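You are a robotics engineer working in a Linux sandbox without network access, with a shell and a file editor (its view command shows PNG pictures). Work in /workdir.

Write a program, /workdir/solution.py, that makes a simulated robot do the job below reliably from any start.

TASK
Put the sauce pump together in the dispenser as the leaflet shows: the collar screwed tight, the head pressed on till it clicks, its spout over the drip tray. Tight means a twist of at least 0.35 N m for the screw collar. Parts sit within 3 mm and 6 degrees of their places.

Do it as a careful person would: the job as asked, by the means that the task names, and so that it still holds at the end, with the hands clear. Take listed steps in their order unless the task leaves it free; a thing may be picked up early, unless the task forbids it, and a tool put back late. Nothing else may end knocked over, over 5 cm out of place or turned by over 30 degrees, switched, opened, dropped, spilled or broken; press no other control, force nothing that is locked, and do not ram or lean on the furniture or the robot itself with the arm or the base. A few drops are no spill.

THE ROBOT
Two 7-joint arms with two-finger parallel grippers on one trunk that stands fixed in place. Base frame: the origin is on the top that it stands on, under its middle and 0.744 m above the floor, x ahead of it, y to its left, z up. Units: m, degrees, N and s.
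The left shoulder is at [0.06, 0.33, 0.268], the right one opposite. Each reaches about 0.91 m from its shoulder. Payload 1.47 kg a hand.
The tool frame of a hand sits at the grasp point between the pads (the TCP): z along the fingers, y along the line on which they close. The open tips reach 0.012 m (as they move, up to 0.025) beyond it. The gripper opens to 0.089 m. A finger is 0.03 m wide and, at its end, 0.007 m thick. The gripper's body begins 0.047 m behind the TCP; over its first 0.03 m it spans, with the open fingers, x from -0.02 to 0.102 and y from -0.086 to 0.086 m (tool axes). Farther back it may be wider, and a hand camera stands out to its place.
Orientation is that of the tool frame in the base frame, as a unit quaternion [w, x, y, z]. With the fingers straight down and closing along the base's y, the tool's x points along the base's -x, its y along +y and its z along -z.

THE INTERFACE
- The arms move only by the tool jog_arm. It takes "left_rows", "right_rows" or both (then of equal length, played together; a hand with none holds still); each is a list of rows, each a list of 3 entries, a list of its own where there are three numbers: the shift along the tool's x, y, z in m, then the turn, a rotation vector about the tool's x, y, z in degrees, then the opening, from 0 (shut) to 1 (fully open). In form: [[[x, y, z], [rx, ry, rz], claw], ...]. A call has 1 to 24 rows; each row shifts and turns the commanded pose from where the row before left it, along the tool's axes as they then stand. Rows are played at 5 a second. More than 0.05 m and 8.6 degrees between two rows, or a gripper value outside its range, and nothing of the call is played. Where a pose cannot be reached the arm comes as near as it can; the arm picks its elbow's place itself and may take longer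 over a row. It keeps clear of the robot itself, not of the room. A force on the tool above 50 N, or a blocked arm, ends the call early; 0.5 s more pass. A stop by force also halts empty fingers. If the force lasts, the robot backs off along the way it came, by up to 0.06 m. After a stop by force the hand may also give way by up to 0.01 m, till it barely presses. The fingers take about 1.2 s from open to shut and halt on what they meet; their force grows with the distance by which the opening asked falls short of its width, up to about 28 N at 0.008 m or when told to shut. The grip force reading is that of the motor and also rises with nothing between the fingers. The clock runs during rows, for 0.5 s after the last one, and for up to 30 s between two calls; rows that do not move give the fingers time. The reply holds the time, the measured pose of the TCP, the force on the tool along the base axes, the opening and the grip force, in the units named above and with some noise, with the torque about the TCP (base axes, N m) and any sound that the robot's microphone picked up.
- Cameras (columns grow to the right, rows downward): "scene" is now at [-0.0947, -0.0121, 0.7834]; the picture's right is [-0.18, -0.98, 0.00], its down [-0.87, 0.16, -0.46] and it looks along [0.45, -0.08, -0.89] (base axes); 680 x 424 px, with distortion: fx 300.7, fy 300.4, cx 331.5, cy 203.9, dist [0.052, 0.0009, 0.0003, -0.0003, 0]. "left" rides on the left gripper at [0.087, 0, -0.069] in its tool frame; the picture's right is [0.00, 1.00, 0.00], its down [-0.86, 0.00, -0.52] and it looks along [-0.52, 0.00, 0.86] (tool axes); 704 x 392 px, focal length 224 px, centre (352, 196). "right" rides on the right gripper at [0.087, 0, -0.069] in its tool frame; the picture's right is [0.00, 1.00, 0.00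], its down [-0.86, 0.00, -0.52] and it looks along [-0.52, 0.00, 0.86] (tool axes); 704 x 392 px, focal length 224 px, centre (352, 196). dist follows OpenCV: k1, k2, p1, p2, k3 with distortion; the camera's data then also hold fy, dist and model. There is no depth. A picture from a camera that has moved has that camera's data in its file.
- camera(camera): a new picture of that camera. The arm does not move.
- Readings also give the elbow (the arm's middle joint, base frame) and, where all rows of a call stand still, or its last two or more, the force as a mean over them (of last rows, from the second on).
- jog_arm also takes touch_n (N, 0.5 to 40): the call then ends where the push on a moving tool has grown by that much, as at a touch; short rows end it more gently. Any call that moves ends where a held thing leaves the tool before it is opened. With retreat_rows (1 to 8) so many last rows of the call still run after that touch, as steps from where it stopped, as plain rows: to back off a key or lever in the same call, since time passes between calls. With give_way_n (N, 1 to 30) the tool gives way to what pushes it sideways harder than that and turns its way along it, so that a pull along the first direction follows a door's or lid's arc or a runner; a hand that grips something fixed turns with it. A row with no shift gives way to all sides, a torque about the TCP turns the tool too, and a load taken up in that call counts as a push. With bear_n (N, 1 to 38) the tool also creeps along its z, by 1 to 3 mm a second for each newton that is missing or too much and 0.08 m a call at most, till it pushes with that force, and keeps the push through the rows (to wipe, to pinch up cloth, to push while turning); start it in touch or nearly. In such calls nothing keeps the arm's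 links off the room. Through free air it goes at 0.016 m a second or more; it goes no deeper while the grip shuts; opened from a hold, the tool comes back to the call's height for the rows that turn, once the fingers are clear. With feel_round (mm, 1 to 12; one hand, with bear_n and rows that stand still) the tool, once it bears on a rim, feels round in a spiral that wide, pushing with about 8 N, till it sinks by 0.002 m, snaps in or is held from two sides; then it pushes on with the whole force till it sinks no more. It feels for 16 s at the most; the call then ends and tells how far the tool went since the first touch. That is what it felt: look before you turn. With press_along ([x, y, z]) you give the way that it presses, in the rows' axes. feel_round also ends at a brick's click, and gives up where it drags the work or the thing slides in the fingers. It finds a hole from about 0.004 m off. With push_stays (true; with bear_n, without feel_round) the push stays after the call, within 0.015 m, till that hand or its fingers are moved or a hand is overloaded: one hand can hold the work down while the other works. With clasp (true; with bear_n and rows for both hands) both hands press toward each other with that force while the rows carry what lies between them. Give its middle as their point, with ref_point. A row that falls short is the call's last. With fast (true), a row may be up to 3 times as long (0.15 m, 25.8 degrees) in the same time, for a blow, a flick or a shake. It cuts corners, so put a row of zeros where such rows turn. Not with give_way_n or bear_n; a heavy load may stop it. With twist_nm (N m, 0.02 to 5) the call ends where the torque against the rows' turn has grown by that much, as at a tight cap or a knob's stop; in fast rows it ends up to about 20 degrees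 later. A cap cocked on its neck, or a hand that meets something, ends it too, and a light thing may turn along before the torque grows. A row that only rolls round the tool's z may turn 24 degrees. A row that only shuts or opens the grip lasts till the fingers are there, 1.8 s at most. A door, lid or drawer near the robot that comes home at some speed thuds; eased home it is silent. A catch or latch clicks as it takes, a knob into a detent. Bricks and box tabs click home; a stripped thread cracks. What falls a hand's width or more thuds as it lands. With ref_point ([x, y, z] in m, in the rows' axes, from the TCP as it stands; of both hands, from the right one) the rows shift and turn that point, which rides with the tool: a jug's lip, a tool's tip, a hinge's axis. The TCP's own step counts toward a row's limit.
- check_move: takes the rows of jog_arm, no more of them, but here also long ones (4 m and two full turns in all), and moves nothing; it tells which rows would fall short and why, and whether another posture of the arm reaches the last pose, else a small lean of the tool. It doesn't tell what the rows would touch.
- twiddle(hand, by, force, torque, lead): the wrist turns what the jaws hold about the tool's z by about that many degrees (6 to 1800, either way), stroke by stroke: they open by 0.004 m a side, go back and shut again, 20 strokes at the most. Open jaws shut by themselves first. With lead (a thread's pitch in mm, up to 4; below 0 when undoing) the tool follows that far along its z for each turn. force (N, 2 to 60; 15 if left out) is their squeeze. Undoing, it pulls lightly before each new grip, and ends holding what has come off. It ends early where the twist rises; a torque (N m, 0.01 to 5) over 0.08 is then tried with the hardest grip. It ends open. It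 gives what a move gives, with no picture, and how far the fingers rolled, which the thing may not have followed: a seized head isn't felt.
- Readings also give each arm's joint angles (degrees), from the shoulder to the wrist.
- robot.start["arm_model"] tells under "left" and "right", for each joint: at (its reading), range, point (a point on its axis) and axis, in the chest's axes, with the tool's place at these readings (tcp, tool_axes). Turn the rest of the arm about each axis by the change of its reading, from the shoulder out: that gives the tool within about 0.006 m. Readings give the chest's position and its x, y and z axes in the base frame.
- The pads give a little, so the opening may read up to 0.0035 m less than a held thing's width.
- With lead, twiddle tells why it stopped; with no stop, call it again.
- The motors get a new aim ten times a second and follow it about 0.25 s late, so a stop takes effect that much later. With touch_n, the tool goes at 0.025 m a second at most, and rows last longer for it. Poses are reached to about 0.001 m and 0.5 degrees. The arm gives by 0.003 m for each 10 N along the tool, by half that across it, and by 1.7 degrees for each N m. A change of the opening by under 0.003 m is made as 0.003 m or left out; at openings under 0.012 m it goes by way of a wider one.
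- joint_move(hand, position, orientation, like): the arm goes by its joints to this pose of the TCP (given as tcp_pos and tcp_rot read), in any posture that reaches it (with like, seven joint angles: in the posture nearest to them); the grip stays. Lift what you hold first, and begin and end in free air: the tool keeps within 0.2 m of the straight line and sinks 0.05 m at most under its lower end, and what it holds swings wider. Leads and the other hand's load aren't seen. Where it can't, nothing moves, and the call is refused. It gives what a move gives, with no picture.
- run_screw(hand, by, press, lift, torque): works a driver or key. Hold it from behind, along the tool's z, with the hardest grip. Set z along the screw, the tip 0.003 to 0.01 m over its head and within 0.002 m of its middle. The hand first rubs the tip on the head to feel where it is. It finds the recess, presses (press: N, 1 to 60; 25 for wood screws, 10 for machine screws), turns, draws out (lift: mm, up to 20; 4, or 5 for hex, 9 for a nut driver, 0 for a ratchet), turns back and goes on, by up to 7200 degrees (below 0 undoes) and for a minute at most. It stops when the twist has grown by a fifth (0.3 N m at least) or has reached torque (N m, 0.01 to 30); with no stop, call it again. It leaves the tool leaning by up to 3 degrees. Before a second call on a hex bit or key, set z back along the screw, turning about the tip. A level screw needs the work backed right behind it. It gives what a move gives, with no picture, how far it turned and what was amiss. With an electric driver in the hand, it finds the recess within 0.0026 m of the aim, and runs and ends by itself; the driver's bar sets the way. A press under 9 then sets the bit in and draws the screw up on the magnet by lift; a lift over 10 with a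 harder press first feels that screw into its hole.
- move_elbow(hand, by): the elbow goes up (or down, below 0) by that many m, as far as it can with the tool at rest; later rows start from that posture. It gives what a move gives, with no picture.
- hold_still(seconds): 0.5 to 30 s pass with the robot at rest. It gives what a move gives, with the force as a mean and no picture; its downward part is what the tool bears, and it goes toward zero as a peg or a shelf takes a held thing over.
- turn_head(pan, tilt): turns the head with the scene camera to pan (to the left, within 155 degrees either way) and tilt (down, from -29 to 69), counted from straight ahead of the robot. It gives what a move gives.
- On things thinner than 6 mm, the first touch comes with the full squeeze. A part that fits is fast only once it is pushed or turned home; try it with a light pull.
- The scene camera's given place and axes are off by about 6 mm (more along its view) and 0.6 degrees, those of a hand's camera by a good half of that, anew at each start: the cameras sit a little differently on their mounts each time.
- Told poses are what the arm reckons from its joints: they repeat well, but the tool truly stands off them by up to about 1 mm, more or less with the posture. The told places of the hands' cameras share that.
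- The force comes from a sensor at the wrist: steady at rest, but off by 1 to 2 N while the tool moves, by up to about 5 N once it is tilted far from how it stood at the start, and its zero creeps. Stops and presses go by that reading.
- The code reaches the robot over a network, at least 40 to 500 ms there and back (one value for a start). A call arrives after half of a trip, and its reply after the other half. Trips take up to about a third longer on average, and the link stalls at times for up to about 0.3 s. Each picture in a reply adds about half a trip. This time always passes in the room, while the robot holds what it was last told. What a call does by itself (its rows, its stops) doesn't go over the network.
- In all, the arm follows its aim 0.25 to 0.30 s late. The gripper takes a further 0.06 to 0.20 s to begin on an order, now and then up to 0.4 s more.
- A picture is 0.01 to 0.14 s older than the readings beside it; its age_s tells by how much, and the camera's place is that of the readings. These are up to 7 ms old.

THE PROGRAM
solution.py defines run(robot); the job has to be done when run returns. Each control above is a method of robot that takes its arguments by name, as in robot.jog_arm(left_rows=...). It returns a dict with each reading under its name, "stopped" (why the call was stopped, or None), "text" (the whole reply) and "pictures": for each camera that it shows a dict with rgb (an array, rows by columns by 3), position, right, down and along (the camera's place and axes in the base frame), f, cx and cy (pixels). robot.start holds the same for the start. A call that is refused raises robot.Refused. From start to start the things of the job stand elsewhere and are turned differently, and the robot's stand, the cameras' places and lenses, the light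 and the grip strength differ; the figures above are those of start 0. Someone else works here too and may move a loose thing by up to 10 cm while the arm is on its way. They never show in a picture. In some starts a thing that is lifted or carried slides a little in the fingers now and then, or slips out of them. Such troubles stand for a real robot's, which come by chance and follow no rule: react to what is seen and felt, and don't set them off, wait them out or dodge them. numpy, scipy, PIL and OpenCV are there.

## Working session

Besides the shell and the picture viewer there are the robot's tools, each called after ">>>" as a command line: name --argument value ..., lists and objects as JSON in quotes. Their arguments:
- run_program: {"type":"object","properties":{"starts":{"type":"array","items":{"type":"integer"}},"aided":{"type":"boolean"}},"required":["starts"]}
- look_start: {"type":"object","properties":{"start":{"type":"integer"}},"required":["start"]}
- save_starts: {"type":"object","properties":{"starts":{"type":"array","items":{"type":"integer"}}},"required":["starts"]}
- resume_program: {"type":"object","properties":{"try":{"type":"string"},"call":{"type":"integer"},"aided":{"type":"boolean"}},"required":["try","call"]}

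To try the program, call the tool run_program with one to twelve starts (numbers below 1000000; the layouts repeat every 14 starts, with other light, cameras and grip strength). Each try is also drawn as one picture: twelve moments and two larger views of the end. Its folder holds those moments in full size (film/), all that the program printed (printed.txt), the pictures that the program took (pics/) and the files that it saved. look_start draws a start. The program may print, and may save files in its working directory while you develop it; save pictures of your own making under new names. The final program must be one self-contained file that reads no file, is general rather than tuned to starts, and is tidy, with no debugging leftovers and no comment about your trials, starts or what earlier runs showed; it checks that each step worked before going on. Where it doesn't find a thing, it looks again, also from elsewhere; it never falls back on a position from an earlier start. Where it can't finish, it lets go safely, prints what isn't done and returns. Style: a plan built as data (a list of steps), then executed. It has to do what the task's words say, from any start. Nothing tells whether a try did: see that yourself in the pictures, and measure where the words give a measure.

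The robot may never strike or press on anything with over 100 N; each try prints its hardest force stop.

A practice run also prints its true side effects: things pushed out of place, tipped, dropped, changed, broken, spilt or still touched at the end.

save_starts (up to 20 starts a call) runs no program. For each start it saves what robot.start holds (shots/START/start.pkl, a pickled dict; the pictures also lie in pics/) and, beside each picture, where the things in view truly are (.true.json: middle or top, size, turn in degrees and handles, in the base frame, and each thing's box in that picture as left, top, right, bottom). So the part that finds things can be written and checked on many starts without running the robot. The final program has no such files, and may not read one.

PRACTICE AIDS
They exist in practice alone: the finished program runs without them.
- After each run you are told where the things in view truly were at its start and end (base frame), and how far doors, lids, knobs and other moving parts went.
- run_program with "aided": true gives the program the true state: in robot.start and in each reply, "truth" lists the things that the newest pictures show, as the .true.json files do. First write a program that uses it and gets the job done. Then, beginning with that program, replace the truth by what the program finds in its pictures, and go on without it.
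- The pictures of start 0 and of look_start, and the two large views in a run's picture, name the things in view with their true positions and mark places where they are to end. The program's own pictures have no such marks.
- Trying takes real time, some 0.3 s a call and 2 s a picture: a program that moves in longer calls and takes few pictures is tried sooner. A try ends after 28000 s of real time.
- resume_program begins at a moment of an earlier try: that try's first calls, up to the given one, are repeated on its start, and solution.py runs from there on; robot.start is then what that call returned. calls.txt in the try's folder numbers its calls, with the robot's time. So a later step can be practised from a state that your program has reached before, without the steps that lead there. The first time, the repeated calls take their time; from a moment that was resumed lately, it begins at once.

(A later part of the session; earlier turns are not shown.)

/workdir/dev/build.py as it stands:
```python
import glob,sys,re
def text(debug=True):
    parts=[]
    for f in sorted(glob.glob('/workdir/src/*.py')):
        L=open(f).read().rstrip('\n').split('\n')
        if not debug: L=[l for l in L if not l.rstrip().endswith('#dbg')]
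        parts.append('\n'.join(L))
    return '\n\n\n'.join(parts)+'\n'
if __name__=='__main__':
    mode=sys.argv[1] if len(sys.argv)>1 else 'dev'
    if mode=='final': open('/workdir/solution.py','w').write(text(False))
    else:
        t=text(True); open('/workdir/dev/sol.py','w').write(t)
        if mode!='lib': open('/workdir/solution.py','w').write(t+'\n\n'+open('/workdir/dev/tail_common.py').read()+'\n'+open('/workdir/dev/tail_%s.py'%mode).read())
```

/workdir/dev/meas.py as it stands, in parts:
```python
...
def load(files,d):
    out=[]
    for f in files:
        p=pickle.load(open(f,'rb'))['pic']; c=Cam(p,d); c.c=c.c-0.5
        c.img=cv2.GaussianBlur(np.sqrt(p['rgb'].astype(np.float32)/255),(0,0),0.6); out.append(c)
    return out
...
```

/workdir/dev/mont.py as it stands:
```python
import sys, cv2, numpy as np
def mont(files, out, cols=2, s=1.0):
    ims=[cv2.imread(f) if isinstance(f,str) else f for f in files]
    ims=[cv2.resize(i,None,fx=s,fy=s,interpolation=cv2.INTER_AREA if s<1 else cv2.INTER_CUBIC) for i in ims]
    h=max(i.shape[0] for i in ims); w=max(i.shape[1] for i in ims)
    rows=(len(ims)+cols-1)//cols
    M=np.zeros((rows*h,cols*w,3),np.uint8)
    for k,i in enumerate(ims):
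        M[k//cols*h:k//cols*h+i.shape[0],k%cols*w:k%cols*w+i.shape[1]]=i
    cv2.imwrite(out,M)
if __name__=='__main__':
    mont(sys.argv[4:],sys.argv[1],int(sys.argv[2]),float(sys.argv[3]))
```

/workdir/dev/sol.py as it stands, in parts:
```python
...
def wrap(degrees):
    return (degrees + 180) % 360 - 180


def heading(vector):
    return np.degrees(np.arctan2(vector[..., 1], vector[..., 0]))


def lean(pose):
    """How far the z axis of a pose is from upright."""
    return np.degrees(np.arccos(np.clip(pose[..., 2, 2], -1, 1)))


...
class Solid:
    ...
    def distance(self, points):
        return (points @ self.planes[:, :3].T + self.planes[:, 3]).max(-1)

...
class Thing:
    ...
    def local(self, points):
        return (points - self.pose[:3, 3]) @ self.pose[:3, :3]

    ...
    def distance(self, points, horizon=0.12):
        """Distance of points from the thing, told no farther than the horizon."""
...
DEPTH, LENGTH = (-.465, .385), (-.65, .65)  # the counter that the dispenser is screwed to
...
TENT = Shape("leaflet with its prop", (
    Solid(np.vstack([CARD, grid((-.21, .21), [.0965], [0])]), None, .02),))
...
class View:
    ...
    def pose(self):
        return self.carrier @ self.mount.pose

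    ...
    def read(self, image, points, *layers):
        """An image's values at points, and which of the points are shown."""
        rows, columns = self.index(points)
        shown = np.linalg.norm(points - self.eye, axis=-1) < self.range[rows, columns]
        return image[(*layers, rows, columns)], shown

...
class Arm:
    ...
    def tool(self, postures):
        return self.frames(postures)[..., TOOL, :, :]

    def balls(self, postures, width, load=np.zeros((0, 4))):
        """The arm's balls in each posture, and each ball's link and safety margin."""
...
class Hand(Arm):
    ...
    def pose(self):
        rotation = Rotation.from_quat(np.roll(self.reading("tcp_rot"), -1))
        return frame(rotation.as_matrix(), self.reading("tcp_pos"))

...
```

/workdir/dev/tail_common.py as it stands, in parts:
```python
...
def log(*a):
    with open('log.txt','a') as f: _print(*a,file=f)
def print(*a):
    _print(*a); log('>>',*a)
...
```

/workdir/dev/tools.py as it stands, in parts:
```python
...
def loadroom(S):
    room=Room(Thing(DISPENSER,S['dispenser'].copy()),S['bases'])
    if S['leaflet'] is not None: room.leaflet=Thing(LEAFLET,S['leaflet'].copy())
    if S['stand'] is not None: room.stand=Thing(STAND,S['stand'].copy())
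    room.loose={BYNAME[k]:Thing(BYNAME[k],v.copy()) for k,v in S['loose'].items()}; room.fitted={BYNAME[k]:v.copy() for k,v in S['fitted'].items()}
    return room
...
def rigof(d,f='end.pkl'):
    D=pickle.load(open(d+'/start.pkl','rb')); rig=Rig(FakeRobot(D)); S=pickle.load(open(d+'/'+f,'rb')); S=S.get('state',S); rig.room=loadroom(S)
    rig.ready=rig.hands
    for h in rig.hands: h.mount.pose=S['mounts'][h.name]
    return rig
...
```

```bash
cd /workdir && python dev/build.py main && python -c "import solution" && cp -r src /tmp/src_ctx8_b && echo built
```

```text
built
```

>>> run_program --starts '[252,253,254,255,257,258,259,260,261,262,264,265]' --aided true

```text
start 252: the program ran to its end; ended at 492 s after 335 calls; force stops 0; side effects: none; picture: runs/042_start252/film.png
truly, at the start (base frame, m): pump barrel middle [0.212, 0.294, 0.049], turned 155.0 degrees; valve ball middle [0.214, -0.119, 0.01], turned 26.0 degrees; pump spring middle [0.304, -0.215, 0.017], turned -61.0 degrees; pump plunger middle [0.199, -0.37, 0.028], turned -49.0 degrees; portion ring middle [0.243, -0.406, 0.003], turned 4.0 degrees; screw collar middle [0.441, -0.43, 0.01], turned 79.0 degrees; pump head middle [0.349, -0.343, 0.01], turned 7.0 degrees; sauce pump leaflet middle [0.6, -0.043, 0.128], turned -82.0 degrees; drying stand middle [0.213, 0.149, 0.027], turned -75.0 degrees
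truly, at the end (base frame, m): portion ring middle [0.308, -0.079, 0.133], turned 139.0 degrees; screw collar middle [0.308, -0.079, 0.112], turned -64.0 degrees; pump head middle [0.274, -0.087, 0.172], turned -75.0 degrees
The pump is put together.

start 253: the program ran to its end; ended at 488 s after 315 calls; force stops 0; side effects: none; picture: runs/042_start253/film.png
truly, at the start (base frame, m): pump barrel middle [0.322, -0.002, 0.045], turned 49.0 degrees; valve ball middle [0.063, 0.141, -0.001], turned 152.0 degrees; pump spring middle [0.155, -0.144, 0.013], turned -136.0 degrees; pump plunger middle [0.439, -0.334, 0.024], turned -117.0 degrees; portion ring middle [0.517, -0.478, -0.001], turned -9.0 degrees; screw collar middle [0.332, -0.342, 0.006], turned -148.0 degrees; pump head middle [0.566, -0.292, 0.006], turned -7.0 degrees; sauce pump leaflet middle [0.637, -0.068, 0.124], turned -55.0 degrees; drying stand middle [0.174, 0.015, 0.023], turned -58.0 degrees
truly, at the end (base frame, m): pump plunger middle [0.333, -0.176, 0.133], turned -86.0 degrees; portion ring middle [0.333, -0.175, 0.13], turned 38.0 degrees; screw collar middle [0.333, -0.175, 0.109], turned -66.0 degrees; pump head middle [0.304, -0.195, 0.169], turned -56.0 degrees
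The pump is put together.

start 254: the program ran to its end; ended at 552 s after 341 calls; force stops 0; side effects: none; picture: runs/042_start254/film.png
truly, at the start (base frame, m): pump barrel middle [0.097, -0.216, 0.05], turned 106.0 degrees; valve ball middle [0.347, -0.143, 0.006], turned 6.0 degrees; pump spring middle [0.482, -0.212, 0.017], turned -70.0 degrees; pump plunger middle [0.176, -0.286, 0.029], turned -111.0 degrees; portion ring middle [0.419, -0.384, 0.003], turned -172.0 degrees; screw collar middle [0.492, -0.337, 0.01], turned 30.0 degrees; pump head middle [0.555, -0.466, 0.011], turned -60.0 degrees; sauce pump leaflet middle [0.535, 0.056, 0.129], turned -53.0 degrees; drying stand middle [0.163, -0.062, 0.027], turned -46.0 degrees
truly, at the end (base frame, m): pump barrel middle [0.359, -0.214, 0.07], turned 103.0 degrees; pump plunger middle [0.359, -0.213, 0.138], turned -82.0 degrees; portion ring middle [0.359, -0.214, 0.134], turned -129.0 degrees; screw collar middle [0.359, -0.214, 0.113], turned 174.0 degrees; pump head middle [0.335, -0.238, 0.175], turned -46.0 degrees
The pump is put together.

start 255: the program ran to its end; ended at 470 s after 341 calls; force stops 0; side effects: none; picture: runs/042_start255/film.png
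truly, at the start (base frame, m): pump barrel middle [0.252, -0.211, 0.044], turned -60.0 degrees; valve ball middle [0.172, -0.236, -0.003], turned -96.0 degrees; pump spring middle [0.551, -0.18, 0.011], turned 118.0 degrees; pump plunger middle [0.47, -0.092, 0.023], turned -166.0 degrees; portion ring middle [0.419, -0.477, -0.003], turned -17.0 degrees; screw collar middle [0.327, -0.387, 0.004], turned 115.0 degrees; pump head middle [0.652, -0.255, 0.005], turned 124.0 degrees; sauce pump leaflet middle [0.545, 0.081, 0.123], turned -41.0 degrees; drying stand middle [0.19, -0.088, 0.021], turned -37.0 degrees
truly, at the end (base frame, m): pump barrel middle [0.407, -0.207, 0.064], turned -33.0 degrees; valve ball middle [0.407, -0.207, 0.048], turned -34.0 degrees; portion ring middle [0.407, -0.207, 0.128], turned 36.0 degrees; screw collar middle [0.407, -0.206, 0.107], turned -79.0 degrees; pump head middle [0.386, -0.235, 0.167], turned -37.0 degrees
Trying to put the spring into the barrel: the spring has slipped out of the fingers.
The pump is put together.

start 257: the program ran to its end; ended at 392 s after 289 calls; force stops 0; side effects: none; picture: runs/042_start257/film.png
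truly, at the start (base frame, m): pump barrel middle [0.77, 0.054, 0.049], turned -138.0 degrees; pump spring middle [0.657, 0.1, 0.017], turned 137.0 degrees; pump plunger middle [0.317, 0.311, 0.028], turned 122.0 degrees; portion ring middle [0.371, 0.109, 0.003], turned 8.0 degrees; screw collar middle [0.429, 0.353, 0.01], turned -113.0 degrees; pump head middle [0.229, 0.135, 0.01], turned -35.0 degrees; sauce pump leaflet middle [0.505, -0.103, 0.128], turned -171.0 degrees
truly, at the end (base frame, m): pump plunger middle [0.518, 0.13, 0.137], turned 106.0 degrees; portion ring middle [0.519, 0.13, 0.133], turned 6.0 degrees; screw collar middle [0.519, 0.131, 0.112], turned 85.0 degrees; pump head middle [0.51, 0.164, 0.172], turned -167.0 degrees; sauce pump leaflet middle [0.505, -0.103, 0.128], turned -171.0 degrees
Parking the left arm: the left arm was stopped on its way: refused: it found no way there; nothing moved.
The pump is put together.

start 258: the program ran to its end; ended at 506 s after 364 calls; force stops 0; side effects: none; picture: runs/042_start258/film.png
truly, at the start (base frame, m): pump barrel middle [0.584, 0.22, 0.046], turned 135.0 degrees; valve ball middle [0.647, 0.403, 0.0], turned 126.0 degrees; pump spring middle [0.205, 0.223, 0.003], turned 53.0 degrees; pump plunger middle [0.12, 0.097, 0.025], turned -47.0 degrees; portion ring middle [0.359, 0.318, 0.0], turned -147.0 degrees; screw collar middle [0.06, -0.16, 0.007], turned 30.0 degrees; pump head middle [0.026, 0.133, 0.007], turned -106.0 degrees; sauce pump leaflet middle [0.573, -0.039, 0.125], turned -127.0 degrees; drying stand middle [0.523, 0.291, 0.024], turned -147.0 degrees
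truly, at the end (base frame, m): pump plunger middle [0.336, 0.129, 0.134], turned -74.0 degrees; portion ring middle [0.336, 0.129, 0.131], turned -161.0 degrees; screw collar middle [0.336, 0.129, 0.11], turned -109.0 degrees; pump head middle [0.317, 0.158, 0.17], turned -147.0 degrees
The pump is put together.

start 259: the program ran to its end; ended at 517 s after 326 calls; force stops 0; side effects: none; picture: runs/042_start259/film.png
truly, at the start (base frame, m): pump barrel middle [0.799, 0.279, 0.048], turned -146.0 degrees; valve ball middle [0.471, 0.263, 0.001], turned -62.0 degrees; pump spring middle [0.353, 0.217, 0.005], turned 163.0 degrees; pump plunger middle [0.384, 0.238, 0.027], turned 92.0 degrees; portion ring middle [0.312, 0.284, 0.001], turned 119.0 degrees; screw collar middle [0.185, 0.148, 0.008], turned -128.0 degrees; pump head middle [0.18, -0.028, 0.009], turned -109.0 degrees; sauce pump leaflet middle [0.545, -0.144, 0.127], turned -167.0 degrees; drying stand middle [0.641, 0.166, 0.025], turned -168.0 degrees
truly, at the end (base frame, m): portion ring middle [0.409, 0.079, 0.132], turned 102.0 degrees; screw collar middle [0.409, 0.079, 0.111], turned 28.0 degrees; pump head middle [0.401, 0.112, 0.171], turned -167.0 degrees; sauce pump leaflet middle [0.545, -0.144, 0.127], turned -167.0 degrees
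The pump is put together.

start 260: the program ran to its end; ended at 622 s after 374 calls; force stops 0; side effects: none; picture: runs/042_start260/film.png
truly, at the start (base frame, m): pump barrel middle [0.201, -0.155, 0.056], turned 37.0 degrees; valve ball middle [0.456, -0.175, 0.001], turned -16.0 degrees; pump spring middle [0.514, -0.263, 0.015], turned 38.0 degrees; pump plunger middle [0.822, -0.258, 0.027], turned -100.0 degrees; portion ring middle [0.627, -0.277, 0.001], turned -7.0 degrees; screw collar middle [0.753, -0.276, 0.008], turned 163.0 degrees; pump head middle [0.776, -0.119, 0.009], turned -163.0 degrees; sauce pump leaflet middle [0.707, 0.183, 0.127], turned -18.0 degrees; drying stand middle [0.299, -0.165, 0.025], turned 9.0 degrees
truly, at the end (base frame, m): pump barrel middle [0.576, -0.082, 0.068], turned 75.0 degrees; valve ball middle [0.576, -0.082, 0.053], turned -25.0 degrees; portion ring middle [0.576, -0.082, 0.132], turned 17.0 degrees; screw collar middle [0.576, -0.082, 0.111], turned -28.0 degrees; pump head middle [0.572, -0.117, 0.171], turned -7.0 degrees
The pump is put together.

start 261: the program ran to its end; ended at 593 s after 364 calls; force stops 0; side effects: none; picture: runs/042_start261/film.png
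truly, at the start (base frame, m): pump barrel middle [0.306, 0.258, 0.061], turned 32.0 degrees; valve ball middle [0.366, 0.43, 0.007], turned -65.0 degrees; pump spring middle [0.451, 0.276, 0.021], turned -69.0 degrees; pump plunger middle [-0.099, -0.116, 0.032], turned -71.0 degrees; portion ring middle [0.064, 0.221, 0.007], turned -55.0 degrees; screw collar middle [0.203, 0.35, 0.014], turned 158.0 degrees; pump head middle [0.125, -0.02, 0.014], turned 31.0 degrees; drying stand middle [0.39, 0.318, 0.031], turned -130.0 degrees; sauce pump leaflet middle [0.501, 0.031, 0.132], turned -139.0 degrees
truly, at the end (base frame, m): portion ring middle [0.245, 0.145, 0.138], turned 107.0 degrees; screw collar middle [0.244, 0.145, 0.117], turned -60.0 degrees; pump head middle [0.22, 0.169, 0.176], turned -134.0 degrees; sauce pump leaflet middle [0.501, 0.031, 0.132], turned -139.0 degrees
Trying to slide the portion ring onto the stem: the right arm was stopped on its way: refused: it found no way there; nothing moved.
Trying to press the head on till it clicks: the head has moved.
Trying to press the head on till it clicks: the head has moved.
The pump is put together.

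start 262: the program ran to its end; ended at 658 s after 460 calls; force stops 0; side effects: none; picture: runs/042_start262/film.png
truly, at the start (base frame, m): pump barrel middle [0.141, -0.22, 0.051], turned -19.0 degrees; valve ball middle [0.188, -0.034, 0.004], turned -7.0 degrees; pump spring middle [0.236, 0.133, 0.018], turned 12.0 degrees; pump plunger middle [0.107, -0.079, 0.03], turned 105.0 degrees; portion ring middle [0.294, -0.325, 0.004], turned 12.0 degrees; screw collar middle [0.4, -0.23, 0.011], turned 149.0 degrees; pump head middle [0.471, -0.393, 0.012], turned -32.0 degrees; sauce pump leaflet middle [0.508, 0.052, 0.13], turned -42.0 degrees
truly, at the end (base frame, m): pump plunger middle [0.282, -0.098, 0.138], turned -54.0 degrees; portion ring middle [0.282, -0.098, 0.135], turned 4.0 degrees; screw collar middle [0.282, -0.098, 0.114], turned -36.0 degrees; pump head middle [0.253, -0.117, 0.174], turned -56.0 degrees
Trying to push the plunger into the barrel: the plunger has slipped out of the fingers.
Trying to push the plunger into the barrel: the plunger is not where it was.
Trying to push the plunger into the barrel: the fingers did not get down to the plunger.
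Trying to push the plunger into the barrel: the fingers did not get down to the plunger.
Trying to push the plunger into the barrel: the fingers did not get down to the plunger.
Trying to screw the collar tight on the neck: the collar is not where it was.
The pump is put together.

start 264: the program ran to its end; ended at 577 s after 374 calls; force stops 0; side effects: none; picture: runs/042_start264/film.png
truly, at the start (base frame, m): pump barrel middle [0.09, -0.003, 0.048], turned -29.0 degrees; valve ball middle [0.236, -0.017, 0.001], turned -74.0 degrees; pump spring middle [-0.002, -0.201, 0.015], turned 68.0 degrees; pump plunger middle [0.047, -0.559, 0.027], turned -129.0 degrees; portion ring middle [0.233, -0.474, 0.001], turned 162.0 degrees; screw collar middle [0.259, -0.56, 0.008], turned -141.0 degrees; pump head middle [0.186, -0.68, 0.009], turned 143.0 degrees; sauce pump leaflet middle [0.393, -0.275, 0.127], turned -92.0 degrees; drying stand middle [0.172, -0.02, 0.025], turned -93.0 degrees
truly, at the end (base frame, m): pump plunger middle [0.195, -0.266, 0.136], turned -10.0 degrees; portion ring middle [0.195, -0.266, 0.132], turned -126.0 degrees; screw collar middle [0.195, -0.266, 0.111], turned 100.0 degrees; pump head middle [0.16, -0.264, 0.171], turned -93.0 degrees
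The pump is put together.

start 265: the program ran to its end; ended at 480 s after 296 calls; force stops 0; side effects: none; picture: runs/042_start265/film.png
truly, at the start (base frame, m): pump barrel middle [0.168, 0.122, 0.044], turned -39.0 degrees; pump spring middle [0.006, -0.121, 0.011], turned 86.0 degrees; pump plunger middle [0.403, -0.206, 0.023], turned 142.0 degrees; portion ring middle [0.079, -0.219, -0.003], turned -134.0 degrees; screw collar middle [0.241, -0.297, 0.004], turned 124.0 degrees; pump head middle [0.395, -0.327, 0.005], turned 16.0 degrees; sauce pump leaflet middle [0.491, 0.01, 0.123], turned -59.0 degrees
truly, at the end (base frame, m): portion ring middle [0.265, -0.09, 0.128], turned 116.0 degrees; screw collar middle [0.265, -0.09, 0.107], turned -105.0 degrees; pump head middle [0.239, -0.113, 0.167], turned -48.0 degrees; sauce pump leaflet middle [0.491, 0.01, 0.123], turned -59.0 degrees
The pump is put together.
```

```bash
cd /workdir && tail -22 runs/042_start254/log.txt | cut -c1-170; grep -B4 "did not get down" runs/042_start262/log.txt | grep -v picture | cut -c1-215; grep "errand plunger" runs/042_start262/log.txt; cat > dev/t63.py <<'E'
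from tools import *
for d in sys.argv[1:]:
    T={}
    for f in sorted(glob.glob(d+'/v???.pkl'))[-3:]:
        for t in pickle.load(open(f,'rb'))['truth'] or []: T[t['name']]=t
    print(d[-3:],[(n.split()[-1],T[n]['tilt']) for n in('pump head','pump plunger','screw collar') if n in T and T[n]['tilt']],round((T['pump head']['centre'][2]-T['screw collar']['centre'][2])*1000,1) if 'pump head' in T and 'screw collar' in T else '',end=' | ')
E
python dev/t63.py runs/042_* runs/037_* runs/034_*
```

```text
   glide [-1.  -0.2 25.5] off [-0.1 -0.4 -0.1] [-0.1 -0.3  0.3] F [ 0.2 -0.3  0.7] q [ 21. -29.   0. 146.   0.  63. 137.]  
   glide [-0.3  0.  17.4] off [ 0.3 -0.6  8.9] [0.1 0.2 0.3] F [ 1.  -0.2 -1.5] q [ 20. -28.   0. 147.   1.  61. 136.] stopped in row 1 (right hand): the force on the too
   lowered to 0.1669 of 0.158 0.174
   push [ 0.  0. -2.] 0.0 of 0.0069 [-1.6 -0.4  4.1] [ 0.    0.12 -0.01] [0. 0.] 0.7 None 
   push [-0.6 -0.2 -4. ] 0.0001 of 0.0069 [-1.3 -1.6  7.3] [-0.08  0.12 -0.01] [0.2 0.5] 0.6 None 
   push [-1.2 -1.  -6. ] 0.0009 of 0.0069 [-1.4  0.6  9.4] [0.02 0.1  0.  ] [0.2 0. ] 0.9 None 
   push [-1.9 -0.7 -8. ] 0.0013 of 0.0069 [-0.8 -0.2 12.2] [-0.01  0.11 -0.01] [0.  0.2] 0.7 None 
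   push [ -2.2  -0.9 -10. ] 0.0018 of 0.0069 [-1.6 -0.9 14. ] [-0.03  0.13  0.  ] [-0.1  0.1] 0.7 None 
   push [ -2.8  -1.3 -12. ] 0.0023 of 0.0069 [-1.3 -0.2 16.4] [-0.01  0.1  -0.01] [-0.1  0. ] 0.8 None 
   push [ -3.3  -1.3 -14. ] 0.003 of 0.0069 [-1.  -1.7 18.5] [-0.07  0.08 -0.02] [-0.1  0.1] 0.8 None 
   HEARD snap
   push [ -3.6  -2.1 -16. ] 0.0061 of 0.0069 [-0.2  0.7 16.4] [-0.02  0.06 -0.01] [-0.3 -0.3] 1.0 None 
   glide [ -0.2   0.2 -39.9] off [-0.7  0.2  0.5] [ 0.1 -0.1 -0.1] F [0.4 0.1 0.5] q [ 20. -30.   1. 143.   1.  68. 136.]  
   travel right [ 21. -31.   0. 140.  -0.  70. 127.] [ 0.1 -0.1 -0.1  0.1  0.  -0.2 -0. ] None
   picture 49 right check head t=549 cpu=97
   dispenser [-0.2 -0.3  0.1] [0.4258]
   inspect head 0.42 ([-0.5, 0.9, 1.5], [0.0, 0.0, -0.0]) ('err', [-0.2, 0.1, -0.4], 'lean 0.0/1', 'yaw -0')
DONE press the head on till it clicks t=549
DONE point the spout over the drip tray t=549
   travel right [ 20. -30.   0. 110.   0. 100. 127.] [-1.3  0.   0.9 -0.1  0.4  0.  -0.7] None
DONE take the hands clear t=552
>> The pump is put together.
   review plunger 0.4 [-0.2  0.1  0. ] ('err', [-1.3, 1.7, -0.9], 'lean 97.7/98', '')
   glide [-9.3  1.1  3.9] off [-0.6  1.2  0.9] [-0.  -0.4  0. ] F [ 0.4  1.1 -0.4] q [ -11.   61.   32.   80.   21.   91. -136.]  
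   glide [-24.9  -0.8   9. ] off [-0.   0.9 25.8] [-0.3 -0.4  0.3] F [ 0.4  1.2 -0.8] q [ -11.   61.   32.   80.   21.   91. -136.] stopped in row 1 (right hand): the force on the tool changed 
>> Trying to push the plunger into the barrel: the fingers did not get down to the plunger.
--
   review plunger 0.39 [-0.3 -0.2  0. ] ('err', [-1.5, 1.4, -1.0], 'lean 97.7/98', '')
   glide [-10.    0.4   4.2] off [0.1 0.7 0.2] [ 0.1  0.1 -0. ] F [ 0.7  1.2 -1. ] q [ -28.   78.   60.   81.   -6.   88. -118.]  
   glide [-23.9  -0.7   9.5] off [ 0.4 -0.4 18.4] [ 0.2 -0.2 -0.3] F [ 0.6  1.  -0.8] q [ -28.   78.   60.   81.   -6.   88. -118.] stopped in row 2 (right hand): the force on the tool changed 
>> Trying to push the plunger into the barrel: the fingers did not get down to the plunger.
--
   review plunger 0.37 [-0.4 -0.2  0. ] ('err', [-1.4, 1.8, -1.0], 'lean 97.7/98', '')
   glide [-10.6   0.4   3.9] off [-0.4 -0.4 -0.4] [ 0.4 -0.1  0.1] F [ 0.3  1.  -0.8] q [   9.   56.    3.   78.   40.  100. -148.]  
   glide [-23.3   0.4   9.4] off [ 1.3 -0.4  8.2] [-0.1 -0.3 -0.1] F [ 0.8  0.8 -0.8] q [   9.   58.    3.   77.   40.   99. -148.] stopped in row 2 (right hand): the force on the tool changed 
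>> Trying to push the plunger into the barrel: the fingers did not get down to the plunger.
errand plunger left True 2.1 tilt 0 lean 0 [ 84.  -6.  -0. 135.  -0.  50.  -6.] [ 63.   3.  -0. 116.  -0.  62.  -5.]
errand plunger left False 3.9 tilt 60 lean 98 [ 75.  46.   0.  68.   9. 103.  14.] [  19.   63.   32.   53.    2.  124. -145.]
errand plunger left True 2.0 tilt 0 lean 6 [ 45.   1.   0. 130.  -2.  44.   2.] [ 63.   3.  -0. 116.  -0.  62.  -5.]
errand plunger right True 9.1 tilt 30 lean 98 [ -13.   53.   33.   83.   24.   96. -133.] [ 44.   2.  -0. 117.   3.  91.   5.]
errand plunger right True 9.5 tilt 30 lean 98 [ -31.   72.   66.   83.   -3.   92. -113.] [ 44.   2.  -0. 117.   3.  91.   5.]
errand plunger right True 9.7 tilt 30 lean 98 [  10.   48.    0.   81.   43.  106. -145.] [ 44.   2.  -0. 117.   3.  91.   5.]
errand plunger right True 10.5 tilt 30 lean 98 [  32.   53.  -32.   78.   60.  119. -153.] [ 48.   2.   0. 117.  -2.  91.  -4.]
252 [] 60.0 | 253 [] 60.0 | 254 [('head', 1)] 62.0 | 255 [] 60.0 | 257 [('head', 1)] 60.0 | 258 [] 60.0 | 259 [('head', 1)] 60.0 | 260 [] 60.0 | 261 [('head', 1)] 59.0 | 262 [] 60.0 | 264 [('head', 1)] 60.0 | 265 [] 60.0 | 240 [] 60.0 | 241 [] 60.0 | 242 [] 60.0 | 243 [('head', 1)] 60.0 | 244 [('head', 1)] 60.0 | 245 [] 60.0 | 246 [('plunger', 1)] -102.0 | 247 [('head', 1)] 60.0 | 248 [('head', 1)] 60.0 | 249 [] 59.0 | 250 [] 61.0 | 251 [] 1.0 | 174 [] 60.0 | 175 [] 60.0 | 176 [] 60.0 | 177 [] 59.0 | 178 [] 60.0 | 179 [('head', 1)] 61.0 | 180 [] 60.0 | 181 [] 60.0 | 182 [('plunger', 1)] -102.0 | 183 [] 60.0 | 184 [] 60.0 | 187 [] 60.0 | 
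```

```bash
cd /workdir && cat > dev/t64.py <<'E'
from tools import *
import re
rig=rigof('runs/042_start262'); H={h.name:h for h in rig.hands}
for d in sorted(glob.glob('runs/02[49]_*')+glob.glob('runs/03[3-7]_*')+glob.glob('runs/04*')):
    if not os.path.exists(d+'/log.txt'): continue
    L=open(d+'/log.txt').read().split('\n')
    for i,l in enumerate(L):
        m=re.match(r'   glide \[(.*?)\] off \[(.*?)\].* q \[(.*?)\] stopped in row \d+ \((\w+) hand\): the force',l)
        if m:
            v,o,q=(np.array(x.split(),float) for x in m.groups()[:3]); s=180-lean(H[m[4]].tool(q))
            if s>25: print(d[5:8],d[-3:],'s%.0f'%s,'way %.0f left %.0f'%(np.linalg.norm(v),o[2]),L[i+1].strip()[:34] if not L[i+1].startswith('   glide') else 'g',end=' | ')
E
python dev/t64.py
```

```text
024 142 s45 way 16 left 8 >> Trying to drop the ball into th | 024 142 s60 way 23 left 10 g | 024 148 s29 way 22 left 9 g | 029 156 s60 way 22 left 10 g | 029 162 s30 way 22 left 10 g | 033 152 s30 way 40 left 20 lowered to 0.1551 of 0.13373757999 | 033 152 s31 way 40 left 20 lowered to 0.1557 of 0.13393063184 | 033 169 s29 way 23 left 11 g | 033 169 s44 way 22 left 9 g | 033 169 s29 way 23 left 10 g | 033 171 s61 way 22 left 12 g | 033 171 s30 way 21 left 10 g | 034 176 s30 way 23 left 10 g | 034 184 s60 way 22 left 9 g | 035 174 s45 way 22 left 10 g | 035 174 s29 way 22 left 10 g | 035 174 s45 way 22 left 11 g | 035 174 s30 way 21 left 4 gripped portion ring 0.0241 27.7 [ | 035 174 s60 way 22 left 10 g | 035 174 s45 way 22 left 10 g | 035 181 s61 way 22 left 12 g | 035 181 s44 way 22 left 12 g | 035 181 s60 way 24 left 9 g | 035 181 s60 way 19 left 3 gripped portion ring 0.0248 28.3 [ | 035 181 s30 way 22 left 10 g | 035 181 s45 way 39 left 33 lowered to 0.1687 of 0.13585690734 | 035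 181 s45 way 39 left 33 lowered to 0.1689 of 0.13590012539 | 035 181 s45 way 39 left 33 lowered to 0.1687 of 0.13585577054 | 035 181 s45 way 40 left 33 lowered to 0.169 of 0.135847611850 | 035 181 s46 way 40 left 32 lowered to 0.1681 of 0.13581435694 | 035 181 s44 way 39 left 33 lowered to 0.1688 of 0.13581435694 | 035 181 s45 way 39 left 33 lowered to 0.169 of 0.135829038700 | 035 181 s44 way 39 left 31 lowered to 0.1672 of 0.13583195839 | 035 181 s45 way 40 left 32 lowered to 0.1679 of 0.13590012539 | 035 181 s45 way 22 left 10 g | 036 188 s45 way 21 left 1 gripped spring 0.0418 27.7 [ 0.  - | 037 240 s60 way 22 left 10 g | 042 254 s61 way 23 left 10 g | 042 260 s31 way 23 left 10 g | 042 262 s67 way 26 left 26 >> Trying to push the plunger into | 042 262 s67 way 26 left 18 >> Trying to push the plunger into | 042 262 s67 way 25 left 8 >> Trying to push the plunger into | 042 262 s30 way 25 left 17 lowered to 0.1206 of 0.104 0.1225 | 
```

```bash
cd /workdir && cat > dev/t65.py <<'E'
from tools import *
d=sys.argv[1]; last={}
for f in sorted(glob.glob(d+'/v???.pkl')):
    D=pickle.load(open(f,'rb'))
    for t in D['truth'] or []:
        n=t['name']
        if any(k in n for k in sys.argv[2:]):
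            if n not in last or np.abs(np.array(t['centre'])-last[n][0]).max()>.002: print(f[-8:-4],D['tag'],'t=%.0f'%D['time'],n,t['centre'],t['tilt'],'tcp',D['carrier'][:3,3].round(3),'z',D['carrier'][:3,2].round(2),'last seen',last.get(n,(0,0))[1])
            last[n]=(np.array(t['centre']),f[-8:-4])
E
python dev/t65.py runs/042_start262 collar plunger head ring | cut -c1-170; grep -n "picture\|>>" runs/042_start262/log.txt | sed -n 30,62p | cut -c1-100 | awk '{printf "%s %s %s %s %s; ",$3,$4,$5,$6,$7}'
```

```text
v000 survey t=11 pump spring [0.236, 0.133, 0.018] 0 tcp [ 0.285 -0.09   0.207] z [-0.  0. -1.] last seen 0
v000 survey t=11 pump plunger [0.107, -0.079, 0.03] 0 tcp [ 0.285 -0.09   0.207] z [-0.  0. -1.] last seen 0
v000 survey t=11 portion ring [0.294, -0.325, 0.004] 0 tcp [ 0.285 -0.09   0.207] z [-0.  0. -1.] last seen 0
v000 survey t=11 screw collar [0.4, -0.23, 0.011] 0 tcp [ 0.285 -0.09   0.207] z [-0.  0. -1.] last seen 0
v000 survey t=11 pump head [0.471, -0.393, 0.012] 0 tcp [ 0.285 -0.09   0.207] z [-0.  0. -1.] last seen 0
v019 hand spring t=201 pump spring [0.283, -0.099, 0.176] 1 tcp [ 0.282 -0.099  0.208] z [ 0. -0. -1.] last seen v018
v020 check spring t=211 pump spring [0.284, -0.098, 0.085] 0 tcp [ 0.362 -0.131  0.185] z [-0. -0. -1.] last seen v019
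v024 grip plunger t=245 pump plunger [0.145, -0.157, 0.006] 98 tcp [ 0.174 -0.072  0.207] z [ 0. -0. -1.] last seen v023
v031 pick plunger t=303 pump plunger [0.456, -0.06, 0.006] 98 tcp [ 0.39  -0.002  0.159] z [ 0.08 -0.06 -0.99] last seen v030
v044 hand plunger t=392 pump plunger [0.283, -0.097, 0.186] 1 tcp [ 0.295 -0.081  0.21 ] z [-0.31 -0.4  -0.86] last seen v043
v045 check plunger t=411 pump plunger [0.283, -0.097, 0.139] 1 tcp [ 0.283 -0.098  0.241] z [-0. -0. -1.] last seen v044
v047 pick collar t=423 screw collar [0.307, -0.254, 0.011] 0 tcp [ 0.4   -0.23   0.059] z [ 0.  0. -1.] last seen v046
v052 hand collar t=448 screw collar [0.282, -0.098, 0.214] 0 tcp [ 0.283 -0.098  0.237] z [ 0. -0. -1.] last seen v051
v053 check collar t=460 screw collar [0.282, -0.098, 0.121] 0 tcp [ 0.282 -0.098  0.197] z [-0.  0. -1.] last seen v052
v056 check collar t=562 screw collar [0.282, -0.098, 0.114] 0 tcp [ 0.282 -0.097  0.197] z [ 0.  0. -1.] last seen v055
v060 hand portion ring t=583 portion ring [0.282, -0.098, 0.208] 0 tcp [ 0.282 -0.098  0.229] z [ 0.  0. -1.] last seen v059
v061 check portion ring t=594 portion ring [0.283, -0.098, 0.135] 0 tcp [ 0.282 -0.098  0.211] z [ 0.  0. -1.] last seen v060
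v065 hand head t=617 pump head [0.256, -0.117, 0.216] 1 tcp [ 0.283 -0.098  0.242] z [-0.  0. -1.] last seen v064
v066 check head t=635 pump head [0.254, -0.118, 0.178] 1 tcp [ 0.282 -0.098  0.258] z [-0. -0. -1.] last seen v065
v068 check head t=655 pump head [0.253, -0.117, 0.174] 0 tcp [ 0.281 -0.099  0.258] z [ 0.  0. -1.] last seen v067
28 left pick plunger t=272; 29 left pick plunger t=274; 30 left grip plunger t=280; 31 left pick plunger t=303; to push the plunger into; 32 left pick plunger t=308; 33 right pick plunger t=317; 34 right pick plunger t=324; 35 right pick plunger t=338; 36 right pick plunger t=340; to push the plunger into; 37 right pick plunger t=348; 38 right pick plunger t=351; to push the plunger into; 39 right pick plunger t=363; 40 right pick plunger t=366; to push the plunger into; 41 right pick plunger t=375; 42 right pick plunger t=377; 43 right grip plunger t=382; 44 right hand plunger t=392; 45 right check plunger t=411; 46 left pick collar t=420; 47 left pick collar t=423; to screw the collar tight; 48 left pick collar t=428; 49 left pick collar t=433; 50 left pick collar t=436; 51 left grip collar t=442; 52 left hand collar t=448; 53 left check collar t=460; 54 left check collar t=466; 55 left over pump t=472; 
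```

```bash
cd /workdir && grep -A16 "picture 30 " runs/042_start262/log.txt | cut -c1-200; python - <<'E'
import sys; sys.path.insert(0,'dev')
from tools import *
rig=rigof('runs/042_start262','v036.pkl'); h=rig.hands[1]; room=rig.room
for q in ([-11,61,32,80,21,91,-136],[-28,78,60,81,-6,88,-118],[9,58,3,77,40,99,-148]):
    b,l,m=h.balls(np.array(q,float),.026); b=b[l>3]
    print({t.shape.name[:6]:int(1000*(t.distance(b[:,:3])-b[:,3]).min()) for t in room.things if (t.distance(b[:,:3])-b[:,3]).min()<.06},'counter',(b[:,2]-b[:,3]).min()-room.top)
E
```

```text
   picture 30 left grip plunger t=280 cpu=71
   glide [-7.3 -0.1 -9.5] off [ 0.2  0.  -0.9] [-0. -0. -0.] F [-0.5  0.5 -0.8] q [73. 52.  3. 71.  7. 93. 14.]  
   glide [-53.6  -0.4 -69.8] off [ 0.2  0.6 -0.3] [ 0.   0.4 -0.5] F [-0.6  0.2 -0.7] q [ 73.  46.   2.  68.   8. 103.  15.]  
   travel left [ 65.  33.   0.  56.   4. 128.   7.] [-0.9  0.1  1.6 -0.3 -0.5  0.3  0.2] None
   travel left [ 41.  48.  17.  54.   3. 126. -69.] [ 0.3  0.4 -0.3 -0.7  0.2  0.5  0. ] None
   travel left [  19.   63.   32.   53.    2.  124. -145.] [-0.9 -0.5  1.6  0.4 -0.7 -0.4  0.1] None
   glide [-79.7   2.1  48.8] off [ 7.6 -4.3 86.3] [-1.7 -2.7 -0.1] F [-1.8  1.5  0.7] q [  18.   62.   34.   52.   -0.  122. -145.] stopped in row 3 (left hand): the arm was blocked (forearm o 
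   glide [-86.4   3.4  65.8] off [ 14.7 -10.1  99.4] [-3.3 -5.   0.4] F [-1.8  1.1  0.5] q [  18.   62.   34.   53.   -1.  118. -146.] stopped in row 12 (left hand): the arm was blocked (forearm  
   HEARD thud
   glide [22.3  4.8  3.3] off [-0.1  0.  -0.4] [ 0.1 -0.  -0.1] F [-1.8  1.1  0.8] q [  15.   56.   35.   62.    0.  116. -146.]  
errand plunger left True 2.0 tilt 0 lean 6 [ 45.   1.   0. 130.  -2.  44.   2.] [ 63.   3.  -0. 116.  -0.  62.  -5.]
   travel left [ 25.  38.  23.  84.  -1.  92. -97.] [-0.6  0.4  0.9 -0.2 -0.5  0.4  0.7] None
   travel left [ 35.  19.  12. 107.  -1.  68. -47.] [-1.2  0.1  1.5 -0.1 -0.5  0.2  0.6] None
   travel left [ 45.   1.   0. 130.  -2.  44.   2.] [-9.  -0.1  9.   0.1  0.   0.1 -0.1] None
   picture 31 left pick plunger t=303 cpu=73
   review plunger 0.12 [3.2 0.4 0. ] ('err', [-60.2, 56.0, 23.7], 'lean 6.0/98', '')
   sought plunger 0 0.24 [0.3436 0.0574 0.0287]
{'plunge': 22} counter 0.03282956420444945
{'plunge': 16} counter 0.024475290749299862
{'plunge': 9} counter 0.01664156849445961
```

```bash
cd /workdir && grep -c "blocked" runs/0[234]*/log.txt | grep -v ":0"; grep -B1 "HEARD thud" runs/0[234]*/log.txt | grep -c thud; grep -A2 "HEARD thud" runs/0[234]*/log.txt | grep -c "lost at"; awk '$2>286 && $2<297' runs/042_start262/calls.txt; python - <<'E'
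import sys; sys.path.insert(0,'dev')
from tools import *
rig=rigof('runs/042_start262','v030.pkl'); h=rig.hands[0]; room=rig.room
for q in ([19,63,32,53,2,124,-145],[18,62,34,52,0,122,-145]):
    b,l,m=h.balls(np.array(q,float),.012); b,l=b[l>1],l[l>1]
    print({t.shape.name[:6]:(int(1000*(t.distance(b[:,:3])-b[:,3]).min()),l[(t.distance(b[:,:3])-b[:,3]).argmin()]) for t in room.things if (t.distance(b[:,:3])-b[:,3]).min()<.06},'wall',(room.dispenser.local(b[:,:3])[:,0]-DEPTH[0]-b[:,3]).min())
    t=Thing(TENT,room.leaflet.pose); k=np.argsort(t.distance(b[:,:3])-b[:,3])[:3]; print(t.local(b[k,:3]),b[k,3],l[k])
print(room.leaflet.middle,heading(room.leaflet.pose[:3,0]),room.dispenser.pose[:3,3],heading(room.dispenser.pose[:3,0]))
E
```

```text
runs/035_start181/log.txt:1
runs/042_start262/log.txt:2
38
9
187 286.6 s joint_move
188 288.9 s joint_move
189 290.0 s jog_arm
190 292.9 s jog_arm
191 294.1 s jog_arm
192 294.9 s jog_arm
193 296.2 s jog_arm
{} wall 0.09010173068218
[[ 0.0646 -0.071   0.2898]
 [-0.4644 -0.392   0.2711]
 [-0.4116 -0.3566  0.3035]] [0.038 0.048 0.048] [5 2 2]
{} wall 0.08486357300965267
[[-0.4633 -0.3912  0.2711]
 [-0.4374 -0.3732  0.2878]
 [-0.4116 -0.3552  0.3046]] [0.048 0.048 0.048] [2 2 2]
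[0.6275 0.1231 0.1294] -52.84545934265995 [ 0.2819 -0.0973 -0.0011] -142.45258835851666
```

```bash
cd /workdir && cat > dev/t66.py <<'E'
from tools import *
def truth_of(d,name):
    for f in sorted(glob.glob(d+'/v???.pkl')):
        for t in pickle.load(open(f,'rb'))['truth'] or []:
            if t['name']==name: return t
FULL=[d for d in sorted(glob.glob('runs/0[2-9]*')) if os.path.exists(d+'/s02.pkl') and os.path.exists(d+'/start.pkl')]
if __name__=='__main__':
  for d in FULL:
    room=loadroom(pickle.load(open(d+'/s02.pkl','rb'))); t=truth_of(d,'sauce pump leaflet')
    e=np.linalg.norm(room.leaflet.middle-t['centre'])*1000; a=wrap(heading(room.leaflet.pose[:3,0])-t['yaw'])
    sc=[l.split()[1][:4] for l in open(d+'/log.txt') if l.startswith('furniture') and 'stand' not in l]
    print(d[5:8],d.split('start')[1],'%.0f/%.0f'%(e,a),*(sc if e>8 else sc[-1:]),end=' | ')
E
python dev/t66.py; echo; for f in runs/0[34]*/log.txt; do awk '/^errand/{p=$2} /HEARD thud/{print p}' $f; done | sort | uniq -c | tr '\n' ' '; grep -B3 -A2 blocked runs/035_start181/log.txt | cut -c1-220; ls runs/042_start262/pics | head -4
```

```text
022 112 3/-1 0.35 | 022 113 4/0 0.42 | 022 114 4/-0 0.39 | 022 115 5/-0 0.51 | 022 117 4/-0 0.44 | 022 118 6/1 0.47 | 022 119 4/0 0.47 | 023 132 6/1 0.41 | 023 133 4/-0 0.45 | 023 134 2/-1 0.38 | 023 135 5/-0 0.33 | 023 136 2/0 0.53 | 023 137 4/-0 0.39 | 023 138 4/0 0.52 | 023 139 7/-0 0.38 | 024 140 4/-1 0.33 | 024 141 5/0 0.36 | 024 142 2/-0 0.39 | 024 143 3/-0 0.50 | 024 144 4/-1 0.47 | 024 145 4/-0 0.47 | 024 146 4/1 0.47 | 024 148 3/-0 0.45 | 029 147 3/0 0.44 | 029 149 3/-0 0.42 | 029 150 1/0 0.45 | 029 151 4/-0 0.40 | 029 152 4/0 0.51 | 029 153 5/-0 0.44 | 029 154 4/-0 0.42 | 029 156 8/-0 0.50 | 029 160 6/1 0.36 | 029 162 4/-0 0.44 | 030 152 4/-0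 0.50 | 030 154 3/-1 0.41 | 030 169 5/0 0.40 | 030 171 5/-0 0.50 | 030 172 4/0 0.45 | 033 152 4/-0 0.50 | 033 154 3/-0 0.41 | 033 169 5/0 0.40 | 033 171 5/-0 0.50 | 033 173 4/-0 0.45 | 034 174 4/0 0.45 | 034 175 2/0 0.49 | 034 176 5/-0 0.40 | 034 177 4/-0 0.33 | 034 178 2/0 0.49 | 034 179 5/-0 0.42 | 034 180 3/-0 0.51 | 034 181 7/-0 0.33 | 034 182 3/-1 0.36 | 034 183 5/0 0.43 | 034 184 5/-0 0.42 | 034 187 3/-0 0.47 | 035 174 5/1 0.50 | 035 181 7/-0 0.33 | 036 185 5/-0 0.35 | 036 188 5/0 0.36 | 037 240 3/-0 0.39 | 037 241 5/-0 0.40 | 037 242 5/0 0.43 | 037 243 4/-0 0.50 | 037 244 4/0 0.34 | 037 245 4/0 0.41 | 037 246 3/-0 0.44 | 037 247 3/0 0.41 | 037 248 4/0 0.49 | 037 249 5/-0 0.39 | 037 250 4/-0 0.48 | 037 251 4/-0 0.40 | 042 252 3/-0 0.42 | 042 253 4/-0 0.39 | 042 254 5/-1 0.39 | 042 255 4/-0 0.51 | 042 257 5/-0 0.51 | 042 258 5/0 0.45 | 042 259 3/0 0.41 | 042 260 4/-0 0.46 | 042 261 4/0 0.41 | 042 262 139/-11 0.38 0.05 0.08 | 042 264 5/0 0.48 | 042 265 3/-0 0.39 | 
      8 ball       2 barrel      10 collar       4 head       5 plunger       7 portion       1 spring    travel left [ 71.  28.   0. 145. -36. -54.   5.] [-2.6  0.   2.6  0.1  0.1  0.6 -1.4] None
   picture 52 left check collar t=643 cpu=91
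   review portion ring 0.62 [-0.2 -1.4 -0.6] ('err', [0.2, 0.1, -0.8], 'lean 180.0/0', '')
   glide [-59.5  -3.7  36.8] off [ 0.9 11.8 10.5] [-0.2 -0.2  1.2] F [-0.5 -0.5  0.1] q [ 62.  42.   2. 135. -54. -57.   1.] stopped in row 3 (left hand): the arm was blocked; the comma 
   picture 53 left check collar t=648 cpu=91
   review portion ring 0.61 [-0.2  0.1 -0. ] ('err', [0.0, 0.2, -0.8], 'lean 180.0/0', '')
000_left.json
000_left.png
000_right.json
000_right.png
```

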